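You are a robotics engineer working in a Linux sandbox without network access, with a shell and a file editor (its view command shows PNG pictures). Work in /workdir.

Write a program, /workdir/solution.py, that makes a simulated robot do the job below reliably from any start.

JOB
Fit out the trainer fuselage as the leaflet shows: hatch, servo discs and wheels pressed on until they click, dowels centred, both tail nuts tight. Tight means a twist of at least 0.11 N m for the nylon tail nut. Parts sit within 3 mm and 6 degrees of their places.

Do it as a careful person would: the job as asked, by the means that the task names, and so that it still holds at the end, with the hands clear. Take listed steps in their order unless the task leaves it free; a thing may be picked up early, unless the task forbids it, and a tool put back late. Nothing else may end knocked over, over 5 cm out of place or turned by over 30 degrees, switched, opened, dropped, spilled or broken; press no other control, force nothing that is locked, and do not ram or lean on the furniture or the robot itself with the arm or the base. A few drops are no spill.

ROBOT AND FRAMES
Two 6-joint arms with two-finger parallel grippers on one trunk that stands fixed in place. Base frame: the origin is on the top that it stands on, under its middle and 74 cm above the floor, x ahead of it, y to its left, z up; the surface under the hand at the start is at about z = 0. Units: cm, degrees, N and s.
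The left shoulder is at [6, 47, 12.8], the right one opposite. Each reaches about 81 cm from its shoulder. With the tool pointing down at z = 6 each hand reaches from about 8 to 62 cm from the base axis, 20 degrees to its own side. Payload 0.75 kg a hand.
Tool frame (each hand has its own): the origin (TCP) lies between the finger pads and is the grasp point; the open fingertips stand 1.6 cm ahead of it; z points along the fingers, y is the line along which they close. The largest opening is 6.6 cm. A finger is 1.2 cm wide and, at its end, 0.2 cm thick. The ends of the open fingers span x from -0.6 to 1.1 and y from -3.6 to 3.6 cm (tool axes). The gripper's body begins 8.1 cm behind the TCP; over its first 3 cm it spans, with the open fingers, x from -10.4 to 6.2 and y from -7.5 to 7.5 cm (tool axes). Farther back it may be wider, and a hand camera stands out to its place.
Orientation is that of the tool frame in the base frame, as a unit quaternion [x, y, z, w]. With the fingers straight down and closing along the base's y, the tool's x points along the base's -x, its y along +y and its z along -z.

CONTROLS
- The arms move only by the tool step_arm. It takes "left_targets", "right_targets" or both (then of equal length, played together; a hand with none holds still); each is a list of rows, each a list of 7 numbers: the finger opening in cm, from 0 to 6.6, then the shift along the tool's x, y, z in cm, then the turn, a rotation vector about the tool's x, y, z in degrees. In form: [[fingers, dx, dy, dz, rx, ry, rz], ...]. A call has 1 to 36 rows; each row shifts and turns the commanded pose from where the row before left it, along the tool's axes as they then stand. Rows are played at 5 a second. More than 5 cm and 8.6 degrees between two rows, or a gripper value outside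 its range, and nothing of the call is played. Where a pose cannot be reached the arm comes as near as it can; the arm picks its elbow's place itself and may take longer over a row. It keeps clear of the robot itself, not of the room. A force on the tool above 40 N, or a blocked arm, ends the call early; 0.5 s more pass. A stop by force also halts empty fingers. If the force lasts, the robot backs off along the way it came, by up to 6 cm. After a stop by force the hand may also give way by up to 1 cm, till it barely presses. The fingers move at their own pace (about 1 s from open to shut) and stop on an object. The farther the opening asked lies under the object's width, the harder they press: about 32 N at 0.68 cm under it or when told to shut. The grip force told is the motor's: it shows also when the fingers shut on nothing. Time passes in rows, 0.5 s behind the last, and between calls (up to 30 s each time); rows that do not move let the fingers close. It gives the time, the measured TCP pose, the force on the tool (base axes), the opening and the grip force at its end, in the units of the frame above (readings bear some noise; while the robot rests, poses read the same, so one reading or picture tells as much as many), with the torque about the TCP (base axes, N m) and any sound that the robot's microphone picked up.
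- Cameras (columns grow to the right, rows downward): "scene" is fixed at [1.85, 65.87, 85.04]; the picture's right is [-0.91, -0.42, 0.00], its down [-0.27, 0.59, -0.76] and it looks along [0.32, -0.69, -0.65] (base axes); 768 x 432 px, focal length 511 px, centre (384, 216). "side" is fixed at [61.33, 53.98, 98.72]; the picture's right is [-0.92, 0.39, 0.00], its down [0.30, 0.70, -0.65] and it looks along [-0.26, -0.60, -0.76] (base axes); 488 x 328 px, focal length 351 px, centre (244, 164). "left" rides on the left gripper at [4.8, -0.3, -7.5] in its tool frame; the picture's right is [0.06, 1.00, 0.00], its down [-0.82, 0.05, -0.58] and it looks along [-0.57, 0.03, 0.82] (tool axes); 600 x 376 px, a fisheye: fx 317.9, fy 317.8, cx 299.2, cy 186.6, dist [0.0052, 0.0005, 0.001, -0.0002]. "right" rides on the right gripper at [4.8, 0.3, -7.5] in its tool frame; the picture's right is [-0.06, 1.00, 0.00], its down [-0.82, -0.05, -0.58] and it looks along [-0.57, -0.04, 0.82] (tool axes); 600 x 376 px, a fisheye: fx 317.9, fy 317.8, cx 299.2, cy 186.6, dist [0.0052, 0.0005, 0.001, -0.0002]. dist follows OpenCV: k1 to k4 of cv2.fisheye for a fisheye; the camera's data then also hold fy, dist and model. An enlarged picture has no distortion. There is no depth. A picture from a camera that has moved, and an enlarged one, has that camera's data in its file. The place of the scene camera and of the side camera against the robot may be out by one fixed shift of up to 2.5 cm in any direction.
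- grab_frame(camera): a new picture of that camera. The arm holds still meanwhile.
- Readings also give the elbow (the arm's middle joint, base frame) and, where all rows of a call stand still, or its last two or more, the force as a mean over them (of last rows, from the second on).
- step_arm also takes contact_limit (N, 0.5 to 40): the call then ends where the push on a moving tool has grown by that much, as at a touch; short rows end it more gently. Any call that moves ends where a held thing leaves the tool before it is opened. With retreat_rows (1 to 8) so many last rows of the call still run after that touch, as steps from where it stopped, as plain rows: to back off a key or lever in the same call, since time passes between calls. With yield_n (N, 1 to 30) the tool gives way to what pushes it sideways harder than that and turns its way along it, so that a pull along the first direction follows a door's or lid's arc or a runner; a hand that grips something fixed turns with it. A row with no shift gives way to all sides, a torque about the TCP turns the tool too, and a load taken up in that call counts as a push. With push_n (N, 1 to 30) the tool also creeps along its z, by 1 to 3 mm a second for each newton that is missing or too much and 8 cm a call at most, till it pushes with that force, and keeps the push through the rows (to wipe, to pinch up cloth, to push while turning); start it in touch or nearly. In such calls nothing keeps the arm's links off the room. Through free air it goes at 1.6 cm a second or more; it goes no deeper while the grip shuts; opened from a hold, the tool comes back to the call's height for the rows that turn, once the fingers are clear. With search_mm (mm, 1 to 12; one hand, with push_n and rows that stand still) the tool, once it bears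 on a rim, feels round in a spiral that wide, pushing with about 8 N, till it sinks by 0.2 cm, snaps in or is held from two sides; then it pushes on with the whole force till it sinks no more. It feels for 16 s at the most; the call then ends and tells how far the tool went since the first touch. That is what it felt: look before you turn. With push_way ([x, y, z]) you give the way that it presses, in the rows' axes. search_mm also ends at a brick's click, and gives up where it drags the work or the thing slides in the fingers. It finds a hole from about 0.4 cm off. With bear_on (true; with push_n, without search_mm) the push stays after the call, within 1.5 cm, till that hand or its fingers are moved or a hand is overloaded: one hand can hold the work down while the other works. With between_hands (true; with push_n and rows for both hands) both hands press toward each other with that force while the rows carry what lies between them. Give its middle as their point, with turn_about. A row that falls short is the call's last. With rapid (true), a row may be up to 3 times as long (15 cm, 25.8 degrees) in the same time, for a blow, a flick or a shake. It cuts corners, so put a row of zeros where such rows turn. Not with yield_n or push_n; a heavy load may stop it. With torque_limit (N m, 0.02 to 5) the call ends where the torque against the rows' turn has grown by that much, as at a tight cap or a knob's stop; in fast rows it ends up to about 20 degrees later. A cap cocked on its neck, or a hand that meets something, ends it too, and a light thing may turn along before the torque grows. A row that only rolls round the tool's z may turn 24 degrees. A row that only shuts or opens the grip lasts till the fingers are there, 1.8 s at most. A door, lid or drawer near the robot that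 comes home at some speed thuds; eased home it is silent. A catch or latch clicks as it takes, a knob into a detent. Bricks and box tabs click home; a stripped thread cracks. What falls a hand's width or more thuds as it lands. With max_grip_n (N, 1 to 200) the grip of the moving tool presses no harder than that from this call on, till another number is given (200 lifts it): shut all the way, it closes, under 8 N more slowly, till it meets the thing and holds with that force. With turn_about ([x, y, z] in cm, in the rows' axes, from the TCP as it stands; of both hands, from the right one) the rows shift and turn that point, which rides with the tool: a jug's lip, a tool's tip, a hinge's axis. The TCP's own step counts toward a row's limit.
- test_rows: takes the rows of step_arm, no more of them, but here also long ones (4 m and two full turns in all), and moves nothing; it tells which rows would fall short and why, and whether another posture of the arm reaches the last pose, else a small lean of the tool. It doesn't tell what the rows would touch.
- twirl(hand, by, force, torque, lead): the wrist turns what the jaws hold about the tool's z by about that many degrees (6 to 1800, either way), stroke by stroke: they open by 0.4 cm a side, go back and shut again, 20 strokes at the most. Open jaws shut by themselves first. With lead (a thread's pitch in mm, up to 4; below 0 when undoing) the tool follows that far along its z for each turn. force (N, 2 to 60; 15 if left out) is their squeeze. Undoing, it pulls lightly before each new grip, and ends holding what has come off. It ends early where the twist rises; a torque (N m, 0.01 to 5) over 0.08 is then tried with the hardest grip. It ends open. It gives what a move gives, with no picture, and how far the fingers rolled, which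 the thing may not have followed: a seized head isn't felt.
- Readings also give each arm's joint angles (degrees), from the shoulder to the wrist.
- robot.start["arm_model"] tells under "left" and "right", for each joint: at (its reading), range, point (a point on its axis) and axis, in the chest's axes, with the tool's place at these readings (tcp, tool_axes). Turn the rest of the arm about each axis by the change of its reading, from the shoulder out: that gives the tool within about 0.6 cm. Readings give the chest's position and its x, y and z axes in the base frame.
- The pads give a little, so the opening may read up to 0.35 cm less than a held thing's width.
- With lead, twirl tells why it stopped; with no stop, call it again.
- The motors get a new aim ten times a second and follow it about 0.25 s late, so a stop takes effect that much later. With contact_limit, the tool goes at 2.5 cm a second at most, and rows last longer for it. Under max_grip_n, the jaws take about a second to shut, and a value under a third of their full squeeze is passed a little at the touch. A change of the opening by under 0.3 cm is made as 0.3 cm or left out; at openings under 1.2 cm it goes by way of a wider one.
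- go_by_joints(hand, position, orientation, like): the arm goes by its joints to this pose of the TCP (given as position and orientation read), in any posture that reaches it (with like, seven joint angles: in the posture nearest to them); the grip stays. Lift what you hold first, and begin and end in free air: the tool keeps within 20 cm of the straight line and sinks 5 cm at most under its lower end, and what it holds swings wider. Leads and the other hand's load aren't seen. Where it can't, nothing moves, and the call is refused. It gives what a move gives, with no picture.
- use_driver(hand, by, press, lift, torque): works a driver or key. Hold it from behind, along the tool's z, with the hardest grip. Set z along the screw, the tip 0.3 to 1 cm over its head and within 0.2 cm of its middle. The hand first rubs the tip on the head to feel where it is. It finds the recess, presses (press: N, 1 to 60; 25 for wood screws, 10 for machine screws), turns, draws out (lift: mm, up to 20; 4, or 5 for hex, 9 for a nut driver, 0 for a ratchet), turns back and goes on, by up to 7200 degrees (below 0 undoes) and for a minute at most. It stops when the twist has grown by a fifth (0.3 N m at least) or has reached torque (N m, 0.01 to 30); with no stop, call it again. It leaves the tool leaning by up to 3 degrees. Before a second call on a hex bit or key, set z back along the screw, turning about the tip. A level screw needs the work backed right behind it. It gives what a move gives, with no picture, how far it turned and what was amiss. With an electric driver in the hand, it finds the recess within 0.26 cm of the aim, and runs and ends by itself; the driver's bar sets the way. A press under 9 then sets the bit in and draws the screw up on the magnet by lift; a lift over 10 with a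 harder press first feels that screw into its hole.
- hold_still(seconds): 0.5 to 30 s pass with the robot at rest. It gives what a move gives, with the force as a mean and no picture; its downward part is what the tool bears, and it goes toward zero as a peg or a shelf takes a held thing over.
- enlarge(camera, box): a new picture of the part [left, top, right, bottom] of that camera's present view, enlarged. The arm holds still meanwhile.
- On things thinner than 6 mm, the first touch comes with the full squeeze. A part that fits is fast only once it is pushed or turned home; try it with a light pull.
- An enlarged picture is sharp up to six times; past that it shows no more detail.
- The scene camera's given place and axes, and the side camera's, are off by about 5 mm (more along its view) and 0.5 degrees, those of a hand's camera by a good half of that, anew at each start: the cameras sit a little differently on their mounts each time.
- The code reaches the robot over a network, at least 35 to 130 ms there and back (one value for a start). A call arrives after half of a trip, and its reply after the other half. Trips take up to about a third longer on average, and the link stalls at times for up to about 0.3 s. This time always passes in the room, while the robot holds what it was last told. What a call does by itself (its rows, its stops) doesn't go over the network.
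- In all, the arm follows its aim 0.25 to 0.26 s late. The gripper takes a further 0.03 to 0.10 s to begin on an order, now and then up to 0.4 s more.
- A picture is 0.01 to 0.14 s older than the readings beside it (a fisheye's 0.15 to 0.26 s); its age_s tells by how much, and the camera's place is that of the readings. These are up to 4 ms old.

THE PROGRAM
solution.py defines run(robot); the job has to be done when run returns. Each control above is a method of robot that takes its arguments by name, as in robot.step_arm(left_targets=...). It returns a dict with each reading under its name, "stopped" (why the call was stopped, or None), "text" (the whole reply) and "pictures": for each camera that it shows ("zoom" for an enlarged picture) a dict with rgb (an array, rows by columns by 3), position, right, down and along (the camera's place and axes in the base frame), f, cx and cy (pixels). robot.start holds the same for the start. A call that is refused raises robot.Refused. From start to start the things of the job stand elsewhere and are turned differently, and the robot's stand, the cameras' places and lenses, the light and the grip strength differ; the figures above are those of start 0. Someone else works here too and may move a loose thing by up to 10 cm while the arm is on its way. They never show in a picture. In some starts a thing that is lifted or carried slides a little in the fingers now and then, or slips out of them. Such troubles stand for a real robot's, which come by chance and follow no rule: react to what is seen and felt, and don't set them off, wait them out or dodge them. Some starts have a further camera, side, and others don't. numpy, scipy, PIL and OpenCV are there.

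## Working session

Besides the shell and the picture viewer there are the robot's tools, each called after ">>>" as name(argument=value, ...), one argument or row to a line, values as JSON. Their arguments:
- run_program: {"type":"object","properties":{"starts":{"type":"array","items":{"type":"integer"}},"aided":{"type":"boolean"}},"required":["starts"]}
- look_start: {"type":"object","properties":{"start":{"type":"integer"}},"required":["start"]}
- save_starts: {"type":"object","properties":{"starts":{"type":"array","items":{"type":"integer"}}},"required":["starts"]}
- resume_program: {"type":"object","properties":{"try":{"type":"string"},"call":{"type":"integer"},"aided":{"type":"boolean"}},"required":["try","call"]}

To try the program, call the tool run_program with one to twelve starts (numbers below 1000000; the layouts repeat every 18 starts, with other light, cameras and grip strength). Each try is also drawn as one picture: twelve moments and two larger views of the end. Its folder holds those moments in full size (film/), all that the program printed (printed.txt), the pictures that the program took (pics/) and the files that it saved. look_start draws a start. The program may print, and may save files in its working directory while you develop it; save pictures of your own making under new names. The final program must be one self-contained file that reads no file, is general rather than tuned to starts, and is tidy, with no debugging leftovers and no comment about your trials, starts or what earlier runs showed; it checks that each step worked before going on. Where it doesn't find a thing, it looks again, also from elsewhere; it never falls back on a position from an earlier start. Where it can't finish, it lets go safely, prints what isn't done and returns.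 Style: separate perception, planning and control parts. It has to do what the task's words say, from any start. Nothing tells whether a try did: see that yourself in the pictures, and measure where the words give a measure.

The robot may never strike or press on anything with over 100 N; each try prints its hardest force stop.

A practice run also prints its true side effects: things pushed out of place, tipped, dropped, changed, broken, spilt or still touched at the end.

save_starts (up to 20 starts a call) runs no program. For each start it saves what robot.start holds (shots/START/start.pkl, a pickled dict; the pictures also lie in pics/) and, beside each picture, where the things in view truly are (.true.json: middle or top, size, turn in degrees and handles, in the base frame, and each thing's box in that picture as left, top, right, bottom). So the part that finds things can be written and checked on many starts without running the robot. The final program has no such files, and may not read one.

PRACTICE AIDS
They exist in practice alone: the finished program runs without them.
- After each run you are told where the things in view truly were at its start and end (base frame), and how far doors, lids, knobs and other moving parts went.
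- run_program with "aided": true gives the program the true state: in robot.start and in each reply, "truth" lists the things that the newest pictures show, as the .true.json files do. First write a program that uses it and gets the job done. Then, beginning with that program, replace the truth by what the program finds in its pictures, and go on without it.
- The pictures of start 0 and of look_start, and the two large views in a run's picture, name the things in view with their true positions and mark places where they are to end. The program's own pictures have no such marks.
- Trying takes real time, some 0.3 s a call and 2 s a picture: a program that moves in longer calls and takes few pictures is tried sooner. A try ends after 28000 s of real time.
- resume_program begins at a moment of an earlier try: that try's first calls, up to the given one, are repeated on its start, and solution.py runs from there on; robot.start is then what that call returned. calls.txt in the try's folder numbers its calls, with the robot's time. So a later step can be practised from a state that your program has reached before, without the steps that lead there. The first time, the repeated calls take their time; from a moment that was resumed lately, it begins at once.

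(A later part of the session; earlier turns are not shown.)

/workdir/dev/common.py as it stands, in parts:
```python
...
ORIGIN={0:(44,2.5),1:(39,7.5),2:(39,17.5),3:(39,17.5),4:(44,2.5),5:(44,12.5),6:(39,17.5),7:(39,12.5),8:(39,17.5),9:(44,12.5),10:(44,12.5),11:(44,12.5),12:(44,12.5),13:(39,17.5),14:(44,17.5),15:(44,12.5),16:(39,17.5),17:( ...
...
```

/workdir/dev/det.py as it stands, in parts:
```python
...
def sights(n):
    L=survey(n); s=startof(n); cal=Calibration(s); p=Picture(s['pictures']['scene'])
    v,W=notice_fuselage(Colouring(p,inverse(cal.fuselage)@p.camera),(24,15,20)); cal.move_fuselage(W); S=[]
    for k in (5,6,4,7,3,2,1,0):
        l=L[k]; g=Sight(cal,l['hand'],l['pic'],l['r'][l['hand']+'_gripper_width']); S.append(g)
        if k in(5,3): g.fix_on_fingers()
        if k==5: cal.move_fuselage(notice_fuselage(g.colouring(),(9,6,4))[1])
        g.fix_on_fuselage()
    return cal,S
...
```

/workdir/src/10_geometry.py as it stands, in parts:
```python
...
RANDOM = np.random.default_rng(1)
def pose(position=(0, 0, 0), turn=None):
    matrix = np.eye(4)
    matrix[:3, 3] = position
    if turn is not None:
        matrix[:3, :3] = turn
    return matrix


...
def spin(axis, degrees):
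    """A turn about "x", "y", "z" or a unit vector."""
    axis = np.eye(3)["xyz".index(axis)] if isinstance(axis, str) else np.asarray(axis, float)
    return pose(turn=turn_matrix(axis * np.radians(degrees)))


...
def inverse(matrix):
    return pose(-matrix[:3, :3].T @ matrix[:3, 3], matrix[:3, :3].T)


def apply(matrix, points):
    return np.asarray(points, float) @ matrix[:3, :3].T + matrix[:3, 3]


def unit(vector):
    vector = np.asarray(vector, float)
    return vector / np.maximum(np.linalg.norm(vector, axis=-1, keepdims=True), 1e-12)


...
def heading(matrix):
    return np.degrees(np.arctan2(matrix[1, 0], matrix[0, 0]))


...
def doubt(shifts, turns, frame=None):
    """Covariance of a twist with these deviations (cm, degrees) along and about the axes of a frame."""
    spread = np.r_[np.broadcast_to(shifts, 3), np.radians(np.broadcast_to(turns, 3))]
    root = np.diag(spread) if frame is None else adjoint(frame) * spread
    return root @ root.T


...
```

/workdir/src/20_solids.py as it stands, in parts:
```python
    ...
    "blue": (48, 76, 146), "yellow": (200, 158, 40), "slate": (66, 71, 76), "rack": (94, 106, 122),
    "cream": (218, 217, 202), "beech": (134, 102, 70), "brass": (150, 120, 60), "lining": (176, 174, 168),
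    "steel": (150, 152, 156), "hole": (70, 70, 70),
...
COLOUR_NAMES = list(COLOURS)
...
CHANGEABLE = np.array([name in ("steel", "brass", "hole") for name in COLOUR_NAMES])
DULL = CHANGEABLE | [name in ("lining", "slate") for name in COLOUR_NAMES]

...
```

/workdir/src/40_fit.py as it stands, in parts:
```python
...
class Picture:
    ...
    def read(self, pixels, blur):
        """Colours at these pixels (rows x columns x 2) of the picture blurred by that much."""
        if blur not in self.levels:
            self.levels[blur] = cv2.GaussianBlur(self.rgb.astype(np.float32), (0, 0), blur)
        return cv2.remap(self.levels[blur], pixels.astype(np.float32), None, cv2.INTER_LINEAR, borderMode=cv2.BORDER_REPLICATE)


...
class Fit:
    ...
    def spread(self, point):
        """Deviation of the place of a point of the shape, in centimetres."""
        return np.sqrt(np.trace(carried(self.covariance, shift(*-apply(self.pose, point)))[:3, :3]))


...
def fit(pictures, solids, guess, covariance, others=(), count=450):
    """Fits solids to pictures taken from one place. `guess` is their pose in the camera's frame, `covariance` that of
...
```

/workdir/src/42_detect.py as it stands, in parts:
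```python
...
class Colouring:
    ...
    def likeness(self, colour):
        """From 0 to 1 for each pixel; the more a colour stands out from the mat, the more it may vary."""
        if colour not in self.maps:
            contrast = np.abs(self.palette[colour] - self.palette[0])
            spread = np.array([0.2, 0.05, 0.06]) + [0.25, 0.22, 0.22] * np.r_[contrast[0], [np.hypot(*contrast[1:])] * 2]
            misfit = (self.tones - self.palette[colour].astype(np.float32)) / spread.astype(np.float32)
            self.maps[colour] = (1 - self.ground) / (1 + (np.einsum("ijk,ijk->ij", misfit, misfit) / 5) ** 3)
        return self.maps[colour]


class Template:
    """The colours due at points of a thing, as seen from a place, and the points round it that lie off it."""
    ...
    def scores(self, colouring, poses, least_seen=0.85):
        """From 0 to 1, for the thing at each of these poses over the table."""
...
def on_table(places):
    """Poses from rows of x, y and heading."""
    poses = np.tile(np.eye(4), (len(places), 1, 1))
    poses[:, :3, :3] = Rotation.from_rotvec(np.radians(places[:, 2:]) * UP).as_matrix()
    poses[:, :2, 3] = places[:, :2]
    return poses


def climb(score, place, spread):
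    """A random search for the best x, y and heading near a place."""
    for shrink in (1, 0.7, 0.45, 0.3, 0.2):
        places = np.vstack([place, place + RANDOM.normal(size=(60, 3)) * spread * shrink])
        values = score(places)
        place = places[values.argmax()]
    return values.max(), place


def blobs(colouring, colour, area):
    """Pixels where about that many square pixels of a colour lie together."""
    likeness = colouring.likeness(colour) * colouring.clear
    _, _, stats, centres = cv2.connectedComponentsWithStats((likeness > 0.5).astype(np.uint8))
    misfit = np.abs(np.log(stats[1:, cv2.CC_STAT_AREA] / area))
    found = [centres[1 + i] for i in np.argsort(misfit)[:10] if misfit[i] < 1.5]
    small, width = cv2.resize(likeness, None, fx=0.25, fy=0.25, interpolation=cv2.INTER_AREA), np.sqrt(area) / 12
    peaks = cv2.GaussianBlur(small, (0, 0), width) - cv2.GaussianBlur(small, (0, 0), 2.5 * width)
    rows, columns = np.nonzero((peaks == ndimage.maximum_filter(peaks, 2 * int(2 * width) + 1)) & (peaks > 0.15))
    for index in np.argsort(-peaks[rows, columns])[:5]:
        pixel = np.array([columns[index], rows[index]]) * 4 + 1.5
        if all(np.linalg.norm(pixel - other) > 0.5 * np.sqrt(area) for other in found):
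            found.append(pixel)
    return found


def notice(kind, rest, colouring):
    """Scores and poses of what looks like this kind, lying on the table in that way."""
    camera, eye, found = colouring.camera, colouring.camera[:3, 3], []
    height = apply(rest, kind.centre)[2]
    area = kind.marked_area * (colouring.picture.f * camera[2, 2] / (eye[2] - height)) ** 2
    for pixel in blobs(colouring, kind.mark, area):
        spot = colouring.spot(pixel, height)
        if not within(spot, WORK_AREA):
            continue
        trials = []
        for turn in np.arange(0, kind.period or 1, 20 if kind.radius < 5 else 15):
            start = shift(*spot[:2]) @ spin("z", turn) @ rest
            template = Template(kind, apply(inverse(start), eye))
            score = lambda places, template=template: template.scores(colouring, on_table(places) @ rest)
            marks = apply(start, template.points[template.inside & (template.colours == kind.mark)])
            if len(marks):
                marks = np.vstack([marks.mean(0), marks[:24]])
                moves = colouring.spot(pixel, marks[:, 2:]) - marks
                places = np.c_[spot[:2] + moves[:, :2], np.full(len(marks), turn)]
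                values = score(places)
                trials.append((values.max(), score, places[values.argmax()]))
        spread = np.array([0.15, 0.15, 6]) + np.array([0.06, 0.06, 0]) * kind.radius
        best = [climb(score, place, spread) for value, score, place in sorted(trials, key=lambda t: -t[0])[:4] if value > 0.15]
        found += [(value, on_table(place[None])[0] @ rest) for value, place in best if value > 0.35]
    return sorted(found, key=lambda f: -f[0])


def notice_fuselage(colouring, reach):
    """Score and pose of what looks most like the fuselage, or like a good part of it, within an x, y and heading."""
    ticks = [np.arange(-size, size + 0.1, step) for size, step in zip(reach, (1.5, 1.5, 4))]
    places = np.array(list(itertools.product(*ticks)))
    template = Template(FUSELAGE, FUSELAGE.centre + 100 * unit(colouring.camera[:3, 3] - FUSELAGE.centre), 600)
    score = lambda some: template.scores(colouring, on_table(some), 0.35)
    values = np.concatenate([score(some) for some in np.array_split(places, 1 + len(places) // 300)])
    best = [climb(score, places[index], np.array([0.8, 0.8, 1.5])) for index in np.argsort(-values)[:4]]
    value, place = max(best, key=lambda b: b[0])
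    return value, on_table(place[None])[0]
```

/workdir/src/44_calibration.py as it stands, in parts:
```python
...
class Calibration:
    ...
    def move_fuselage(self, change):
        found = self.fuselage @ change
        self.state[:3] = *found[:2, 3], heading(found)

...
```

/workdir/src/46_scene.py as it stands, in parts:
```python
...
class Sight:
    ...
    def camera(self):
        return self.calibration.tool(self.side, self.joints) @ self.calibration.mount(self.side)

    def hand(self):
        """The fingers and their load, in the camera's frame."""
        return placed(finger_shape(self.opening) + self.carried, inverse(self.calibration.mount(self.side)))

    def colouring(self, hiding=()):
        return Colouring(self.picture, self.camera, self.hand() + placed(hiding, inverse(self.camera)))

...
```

```bash
cd /workdir && python3 - <<'EOF'
s=open('src/42_detect.py').read()
s=s.replace('''            misfit = (self.tones - self.palette[colour].astype(np.float32)) / spread.astype(np.float32)
''','''            misfit = ((self.tones - self.palette[colour]) / (spread * (2.2 if CHANGEABLE[colour] else 1))).astype(np.float32)
''')
a=s.index("def climb("); b=s.index("def blobs(")
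s=s[:a]+'''def climb(score, place, spread):
    """A random search for the best x, y and heading near a place, in steps along the thing's own axes."""
    for shrink in (1, 1, 0.7, 0.5, 0.35, 0.2):
        steps = RANDOM.normal(size=(50, 3)) * (RANDOM.random((50, 3)) < 0.6) * spread * shrink
        places = np.vstack([place, place + apply(spin("z", place[2]), steps)])
        values = score(places)
        place = places[values.argmax()]
    return values.max(), place


'''+s[b:]
s=s.replace('''        spread = np.array([0.15, 0.15, 6]) + np.array([0.06, 0.06, 0]) * kind.radius
''','''        spread = np.r_[0.2 + 0.07 * np.ptp(apply(rest, kind.points), axis=0)[:2], 6]
''')
s=s.replace("for turn in np.arange(0, kind.period or 1, 20 if kind.radius < 5 else 15):","for turn in np.arange(0, kind.period or 1, 20 if kind.radius < 5 else 12):")
a=s.index('def notice_fuselage')
s=s[:a]+'''def notice_fuselage(colouring, reach, hiding=()):
    """The pose of what looks most like the fuselage, or like a good part of it, within an x, y and heading."""
    ticks = [np.arange(-size, size + 0.1, step) for size, step in zip(reach, (1.5, 1.5, 4))]
    places, view = np.array(list(itertools.product(*ticks))), inverse(colouring.camera)
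    template = Template(FUSELAGE, FUSELAGE.centre + 100 * unit(colouring.camera[:3, 3] - FUSELAGE.centre), 600)
    score = lambda some: template.scores(colouring, on_table(some), 0.25)
    values = np.concatenate([score(some) for some in np.array_split(places, 1 + len(places) // 300)])
    found = []
    for _ in range(5):
        start = places[values.argmax()]
        values[np.linalg.norm(places[:, :2] - start[:2], axis=1) < 3.1] = 0
        value, place = climb(score, start, np.array([0.8, 0.8, 1.5]))
        where = on_table(place[None])[0]
        leeway = doubt(0.4, 2) + doubt([1, 1, 0.5], [0, 0, 2], view @ where @ pose(FUSELAGE.centre))
        found.append((value * fit([colouring.picture], FUSELAGE.solids, view @ where, leeway, hiding).quality, where))
    return max(found, key=lambda f: f[0])[1]
'''
open('src/42_detect.py','w').write(s)
s=open('src/20_solids.py').read()
s=s.replace('''DULL = CHANGEABLE | [name in ("lining", "slate") for name in COLOUR_NAMES]''','''DULL = np.array([name in ("steel", "hole", "lining", "slate") for name in COLOUR_NAMES])''').replace('"brass": (150, 120, 60)','"brass": (140, 122, 80)')
open('src/20_solids.py','w').write(s)
s=open('dev/det.py').read()
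s=s.replace("v,W=notice_fuselage","W=notice_fuselage").replace("cal.move_fuselage(notice_fuselage(g.colouring(),(9,6,4))[1])","cal.move_fuselage(notice_fuselage(g.colouring(),(9,6,4),g.hand()))").replace("cal.move_fuselage(W);","cal.move_fuselage(W); print(n,(cal.state[:2]-ORIGIN[n]).round(1),end=' ');")
open('dev/det.py','w').write(s)
EOF
export OMP_NUM_THREADS=1 OPENBLAS_NUM_THREADS=1; (python3 dev/det.py 0 1 2 3 4 5 6 7 >/tmp/o1 & python3 dev/det.py 8 9 10 11 13 14 16 17 >/tmp/o2; wait); cat /tmp/o1 /tmp/o2
```

```text
0 [ 1.3 -0.5] 0 28 s [-0.03  0.02 -0.06] [0.1  0.06 0.08] ['wheel'] W(13,26,22)0.63
1 [0.2 0.1] 1 25 s [-0.02  0.05 -0.05] [0.05 0.06 0.1 ] ['wheel'] W(5,26,23)0.51
2 [-0.  -2.2] 2 29 s [-0.05 -0.01 -0.04] [0.07 0.06 0.07] [] W(12,18,37)0.56 W(19,24,37)0.49
3 [-0.  -1.2] 3 27 s [ 0.05  0.02 -0.05] [0.1  0.07 0.08] [] W(14,27,-21)0.57 W(6,30,159)0.50 weak servo 0.48
4 [-0.5 -2.2] 4 29 s [-0.06  0.05 -0.02] [0.07 0.06 0.09] [] W(16,26,153)0.55 W(24,22,153)0.54
5 [0.3 0.1] 5 28 s [-0.08  0.01 -0.04] [0.09 0.07 0.07] [] W(7,28,29)0.59 W(14,32,29)0.56 weak dowel 0.42
6 [ 0.2 -1.3] 6 27 s [-0.01  0.06 -0.03] [0.09 0.2  0.07] [] W(15,18,-15)0.64 W(23,16,-15)0.60 weak dowel 0.50
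7 [ 2.  -0.6] 7 28 s [ 0.04  0.07 -0.03] [0.09 0.05 0.08] ['wheel'] 
8 [ 3.6 -2.2] 8 28 s [-0.03  0.08 -0.04] [0.06 0.03 0.07] [] W(14,19,163)0.61 W(23,16,-17)0.56 BAD dowel(-18,16) 0.41 d1.3 a1
9 [ 0.6 -0.4] 9 23 s [ 0.02 -0.03 -0.06] [0.1  0.24 0.09] [] W(13,20,21)0.61 W(21,24,22)0.54
10 [-0.4 -2.2] 10 27 s [-0.    0.03 -0.04] [0.09 0.1  0.07] [] W(7,30,-4)0.55 W(8,9,-3)0.37
11 [ 2.7 -0.6] 11 25 s [-0.01  0.03 -0.02] [0.07 0.07 0.06] [] W(12,15,-174)0.64 W(21,16,-174)0.59
13 [ 0.5 -0.7] 13 27 s [-0.08  0.02 -0.05] [0.07 0.04 0.08] [] W(21,16,-12)0.64 W(13,18,-12)0.61 BAD dowel(-16,11) 0.49 d2.1 a0 weak hatch 0.44 weak servo 0.33
14 [-2.7 -0.4] 14 25 s [-0.02 -0.06 -0.06] [0.06 0.08 0.08] [] W(14,18,10)0.52 W(23,19,10)0.47
16 [ 2.7 -0.3] 16 26 s [ 0.06  0.09 -0.04] [0.07 0.06 0.07] ['wheel'] W(9,27,151)0.55 weak servo 0.33
17 [ 0.2 -0.4] 17 27 s [ 0.04 -0.02 -0.02] [0.08 0.06 0.1 ] [] W(14,25,143)0.45 weak servo 0.43 W(21,19,143)0.41
```

```bash
cd /workdir && ls . src dev runs v | head -150 && wc -l src/*.py && cat src/10_geometry.py src/15_arm.py src/20_solids.py
```

```text
.:
body.py
dev
devlib.py
montage.py
pics
runs
shots
solution.py
src
start0
v

dev:
010_start0.pkl
010_start18.pkl
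ba0.py
cal.pkl
cal0.py
common.py
det.py
disc.pkl
dowel.pkl
err.py
err2.py
err3.py
err6.pkl
fin.pkl
fing.py
fus.pkl
fus.py
fus2.pkl
fus2.py
grip.py
hatch.pkl
lab.py
nut.pkl
pack.pkl
parts.py
poses6.pkl
receiver.pkl
servo.pkl
tailplane.pkl
tank.pkl
wave.py
wheels.pkl

runs:
002_start0
003_start0
004_start0
005_start0
006_start0
007_start0
008_start0
009_start0
010_start0
010_start18
011_start0
012_start3
013_start0
013_start1
013_start2
013_start3
013_start4
013_start5
013_start6
013_start7
013_start8
014_start10
014_start11
014_start12
014_start13
014_start14
014_start15
014_start16
014_start17
014_start9

src:
10_geometry.py
15_arm.py
20_solids.py
30_shapes.py
32_parts.py
40_fit.py
42_detect.py
44_calibration.py
46_scene.py

v:
a.png
b.png
  103 src/10_geometry.py
   54 src/15_arm.py
  108 src/20_solids.py
   65 src/30_shapes.py
   75 src/32_parts.py
  208 src/40_fit.py
  175 src/42_detect.py
   95 src/44_calibration.py
  120 src/46_scene.py
 1003 total
import copy
import itertools

import cv2
import numpy as np
from scipy import ndimage
from scipy.spatial import ConvexHull
from scipy.spatial.transform import Rotation

# ======================================================================================================
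# GEOMETRY  (centimetres and degrees; a pose is a 4 x 4 matrix)
# ======================================================================================================
UP = np.array([0.0, 0.0, 1.0])
RANDOM = np.random.default_rng(1)


def pose(position=(0, 0, 0), turn=None):
    matrix = np.eye(4)
    matrix[:3, 3] = position
    if turn is not None:
        matrix[:3, :3] = turn
    return matrix


def shift(x=0.0, y=0.0, z=0.0):
    return pose((x, y, z))


def spin(axis, degrees):
    """A turn about "x", "y", "z" or a unit vector."""
    axis = np.eye(3)["xyz".index(axis)] if isinstance(axis, str) else np.asarray(axis, float)
    return pose(turn=turn_matrix(axis * np.radians(degrees)))


def turn_matrix(vector):
    return cv2.Rodrigues(np.asarray(vector, float))[0]


def turn_vector(matrix):
    return Rotation.from_matrix(matrix[:3, :3]).as_rotvec()


def inverse(matrix):
    return pose(-matrix[:3, :3].T @ matrix[:3, 3], matrix[:3, :3].T)


def apply(matrix, points):
    return np.asarray(points, float) @ matrix[:3, :3].T + matrix[:3, 3]


def unit(vector):
    vector = np.asarray(vector, float)
    return vector / np.maximum(np.linalg.norm(vector, axis=-1, keepdims=True), 1e-12)


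def angle_between(first, second):
    return np.degrees(np.linalg.norm(turn_vector(inverse(first) @ second)))


def heading(matrix):
    return np.degrees(np.arctan2(matrix[1, 0], matrix[0, 0]))


def lean(matrix):
    return np.degrees(np.arccos(np.clip(matrix[2, 2], -1, 1)))


def wrap(degrees, period=360.0):
    return (degrees + period / 2) % period - period / 2


def blend(first, second, share):
    turn = first[:3, :3] @ turn_matrix(share * turn_vector(inverse(first) @ second))
    return pose(first[:3, 3] + share * (second[:3, 3] - first[:3, 3]), turn)


def twist_pose(twist):
    """The small motion [shift, turn in radians] as a pose."""
    return pose(twist[:3], turn_matrix(twist[3:]))


def pose_twist(matrix):
    return np.r_[matrix[:3, 3], turn_vector(matrix)]


def adjoint(matrix):
    """Carries a twist from a frame into the frame in which that one has this pose."""
    turn, (x, y, z) = matrix[:3, :3], matrix[:3, 3]
    result = np.kron(np.eye(2), turn)
    result[:3, 3:] = np.array([[0, -z, y], [z, 0, -x], [-y, x, 0]]) @ turn
    return result


def doubt(shifts, turns, frame=None):
    """Covariance of a twist with these deviations (cm, degrees) along and about the axes of a frame."""
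    spread = np.r_[np.broadcast_to(shifts, 3), np.radians(np.broadcast_to(turns, 3))]
    root = np.diag(spread) if frame is None else adjoint(frame) * spread
    return root @ root.T


def carried(covariance, frame):
    return adjoint(frame) @ covariance @ adjoint(frame).T



# ======================================================================================================
# KINEMATICS
# ======================================================================================================
class Kinematics:
    """Waist, shoulder, elbow and a roll-pitch-roll wrist, with the lengths and limits of the robot's arm model."""

    def __init__(self, start, side):
        model, joints = start["arm_model"][side], [0, 1, 3, 4, 5, 6]
        points = np.array(model["point"])
        upper = points[3] - points[1]
        self.shoulder = points[1] + [0, 0, start["chest position"][2]]
        self.lengths = np.linalg.norm([upper, points[5] - points[3], model["tcp"] - points[5]], axis=1)
        self.bend = np.degrees(np.arctan2(np.cross(UP, upper) @ model["axis"][1], upper[2])) - model["at"][1]
        self.limits = np.array(model["range"])[joints]

    def frames(self, joints):
        """The frames of the six joints, then the tool's."""
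        upper = self.lengths[0] * np.array([np.sin(np.radians(self.bend)), 0, np.cos(np.radians(self.bend))])
        links = [self.shoulder, 0 * UP, upper, self.lengths[1] * UP, 0 * UP, 0 * UP]
        frames = [np.eye(4)]
        for link, axis, angle in zip(links, "zyyzyz", joints):
            frames.append(frames[-1] @ pose(link) @ spin(axis, angle))
        return frames[1:] + [frames[-1] @ shift(z=self.lengths[2])]

    def tool(self, joints):
        return self.frames(joints)[-1]

    def twists(self, joints):
        """The motion of the tool, as a twist in the base frame, for one degree of each joint (columns)."""
        axes = [(frame[:3, 3], frame[:3, "xyz".index(axis)]) for frame, axis in zip(self.frames(joints), "zyyzyz")]
        return np.radians([np.r_[np.cross(point, axis), axis] for point, axis in axes]).T

    def solve(self, tools):
        """Joint angles for tool poses, with the elbow up and the wrist bent down; NaN where they are too far."""
        upper, fore, hand = self.lengths
        x, y, z = np.moveaxis(tools[..., :3, 3] - hand * tools[..., :3, 2] - self.shoulder, -1, 0)
        waist, distance = np.arctan2(y, x), np.sqrt(x * x + y * y + z * z)
        with np.errstate(invalid="ignore"):
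            fold = np.arccos((distance ** 2 - upper ** 2 - fore ** 2) / (2 * upper * fore))
        raised = np.arctan2(np.hypot(x, y), z) - np.arctan2(fore * np.sin(fold), upper + fore * np.cos(fold))
        c, s, cp, sp = np.cos(waist), np.sin(waist), np.cos(raised + fold), np.sin(raised + fold)
        forearm = np.moveaxis(np.array([[c * cp, s * cp, -sp], [-s, c, 0 * c], [c * sp, s * sp, cp]]), (0, 1), (-2, -1))
        w = forearm @ tools[..., :3, :3]
        wrist = np.arctan2(w[..., 1, 2], w[..., 0, 2]), np.arccos(w[..., 2, 2].clip(-1, 1)), np.arctan2(w[..., 2, 1], -w[..., 2, 0])
        return np.degrees(np.stack([waist, raised, fold, *wrist], axis=-1)) + [0, -self.bend, self.bend, 0, 0, 0]

    def slack(self, tools):
        """Degrees left to the nearest joint limit, stretched elbow or straight wrist; below zero out of reach."""
        joints = self.solve(tools)
        low = np.maximum(self.limits[:, 0], [-110, -180, self.bend + 12, -110, 14, -180])
        high = np.minimum(self.limits[:, 1], [110, 180, 165, 110, 180, 180])
        return np.nan_to_num(np.minimum(joints - low, high - joints).min(-1), nan=-90)

# ======================================================================================================
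# SHAPES: everything is a union of convex solids
# ======================================================================================================
COLOURS = {
    "mat": (90, 108, 100), "red": (170, 48, 44), "white": (215, 217, 217), "ply": (185, 165, 126),
    "brown": (82, 58, 42), "black": (36, 37, 38), "foam": (46, 46, 54), "navy": (24, 28, 66),
    "blue": (48, 76, 146), "yellow": (200, 158, 40), "slate": (66, 71, 76), "rack": (94, 106, 122),
    "cream": (218, 217, 202), "beech": (134, 102, 70), "brass": (140, 122, 80), "lining": (176, 174, 168),
    "steel": (150, 152, 156), "hole": (70, 70, 70),
}
COLOUR_NAMES = list(COLOURS)
LOG_COLOURS = np.log(np.array(list(COLOURS.values())) + 20.0)
CHANGEABLE = np.array([name in ("steel", "brass", "hole") for name in COLOUR_NAMES])
DULL = np.array([name in ("steel", "hole", "lining", "slate") for name in COLOUR_NAMES])


class Solid:
    """The convex hull of points. `faces` gives other colours by outward direction; a solid that is not `traced`
    hides what lies behind it but its own outline is not looked for."""

    def __init__(self, points, colour, faces=(), traced=True):
        self.points = np.asarray(points, float)
        self.colour, self.faces, self.traced = colour, faces, traced
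        self.planes = None

    def prepare(self):
        if self.planes is not None:
            return self
        hull = ConvexHull(self.points)
        _, first, face = np.unique(np.round(hull.equations, 5) + 0.0, axis=0, return_index=True, return_inverse=True)
        self.planes, face = hull.equations[first], face.ravel()
        facet, corner = np.nonzero(face[:, None] < face[hull.neighbors])
        self.ends = np.c_[hull.simplices[facet, (corner + 1) % 3], hull.simplices[facet, (corner + 2) % 3]]
        self.sides = np.c_[face[facet], face[hull.neighbors[facet, corner]]]
        normals = self.planes[:, :3]
        self.sharp = np.sum(normals[self.sides[:, 0]] * normals[self.sides[:, 1]], axis=1) < 0.6
        self.paint = np.full(len(normals), COLOUR_NAMES.index(self.colour))
        for direction, colour in self.faces:
            self.paint[normals @ direction > 0.9] = COLOUR_NAMES.index(colour)
        self.centre = (self.points.min(0) + self.points.max(0)) / 2
        self.radius = np.linalg.norm(self.points - self.centre, axis=1).max()
        return self

    def moved(self, matrix, traced=None):
        other = copy.copy(self.prepare())
        other.points, other.centre = apply(matrix, self.points), apply(matrix, self.centre)
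        normals = self.planes[:, :3] @ matrix[:3, :3].T
        other.planes = np.c_[normals, self.planes[:, 3] - normals @ matrix[:3, 3]]
        other.traced = self.traced if traced is None else self.traced and traced
        return other


def placed(solids, matrix, traced=None):
    return [solid.moved(matrix, traced) for solid in solids]


def span(size):
    return (-size / 2, size / 2) if np.isscalar(size) else size


def box(x, y, z, colour, rounding=0.0, **more):
    """Each extent is a pair of bounds, or a width about zero."""
    low, high = np.sort([span(x), span(y), span(z)], axis=1).T
    signs = np.array(list(itertools.product((-1, 1), repeat=3)))
    corners = np.where(signs < 0, low + rounding, high - rounding)
    if rounding:
        octant = unit([p for p in itertools.product(range(5), repeat=3) if sum(p) == 4])
        corners = (corners[:, None] + rounding * signs[:, None] * octant).reshape(-1, 3)
    return Solid(corners, colour, **more)


def prism(outline, axis, bounds, colour, **more):
    return Solid([np.insert(np.array(p, float), "xyz".index(axis), b) for b in span(bounds) for p in outline], colour, **more)


def turned(profile, axis, centre, colour, sides=24, **more):
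    """A turned solid from (radius, place along the axis) pairs; `centre` holds the two other coordinates."""
    angles = np.arange(sides) * 2 * np.pi / sides
    ring = np.c_[np.cos(angles), np.sin(angles)]
    points = [np.insert(ring * radius + centre, "xyz".index(axis), at, axis=1) for radius, at in profile]
    return Solid(np.vstack(points), colour, **more)


def rod(radius, axis, centre, bounds, colour, **more):
    return turned([(radius, at) for at in span(bounds)], axis, centre, colour, **more)


def cast(solids, rays):
    """Depth, colour index and normal of what rays from the origin meet first."""
    depth, paint, normal = np.full(len(rays), np.inf), np.zeros(len(rays), int), np.zeros((len(rays), 3))
    directions = unit(rays)
    for solid in solids:
        reach = solid.centre @ solid.centre - solid.radius ** 2
        near = np.nonzero(directions @ solid.centre > np.sqrt(reach))[0] if reach > 0 else np.arange(len(rays))
        if not len(near):
            continue
        slope = rays[near] @ solid.planes[:, :3].T
        slope[slope == 0] = 1e-12
        crossing = -solid.planes[:, 3] / slope
        entries = np.where(slope < 0, crossing, -np.inf)
        face = entries.argmax(1)
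        entry = entries[np.arange(len(near)), face]
        hit = (entry < np.where(slope > 0, crossing, np.inf).min(1)) & (entry > 0) & (entry < depth[near])
        depth[near[hit]], paint[near[hit]] = entry[hit], solid.paint[face[hit]]
        normal[near[hit]] = solid.planes[face[hit], :3]
    return depth, paint, normal
```

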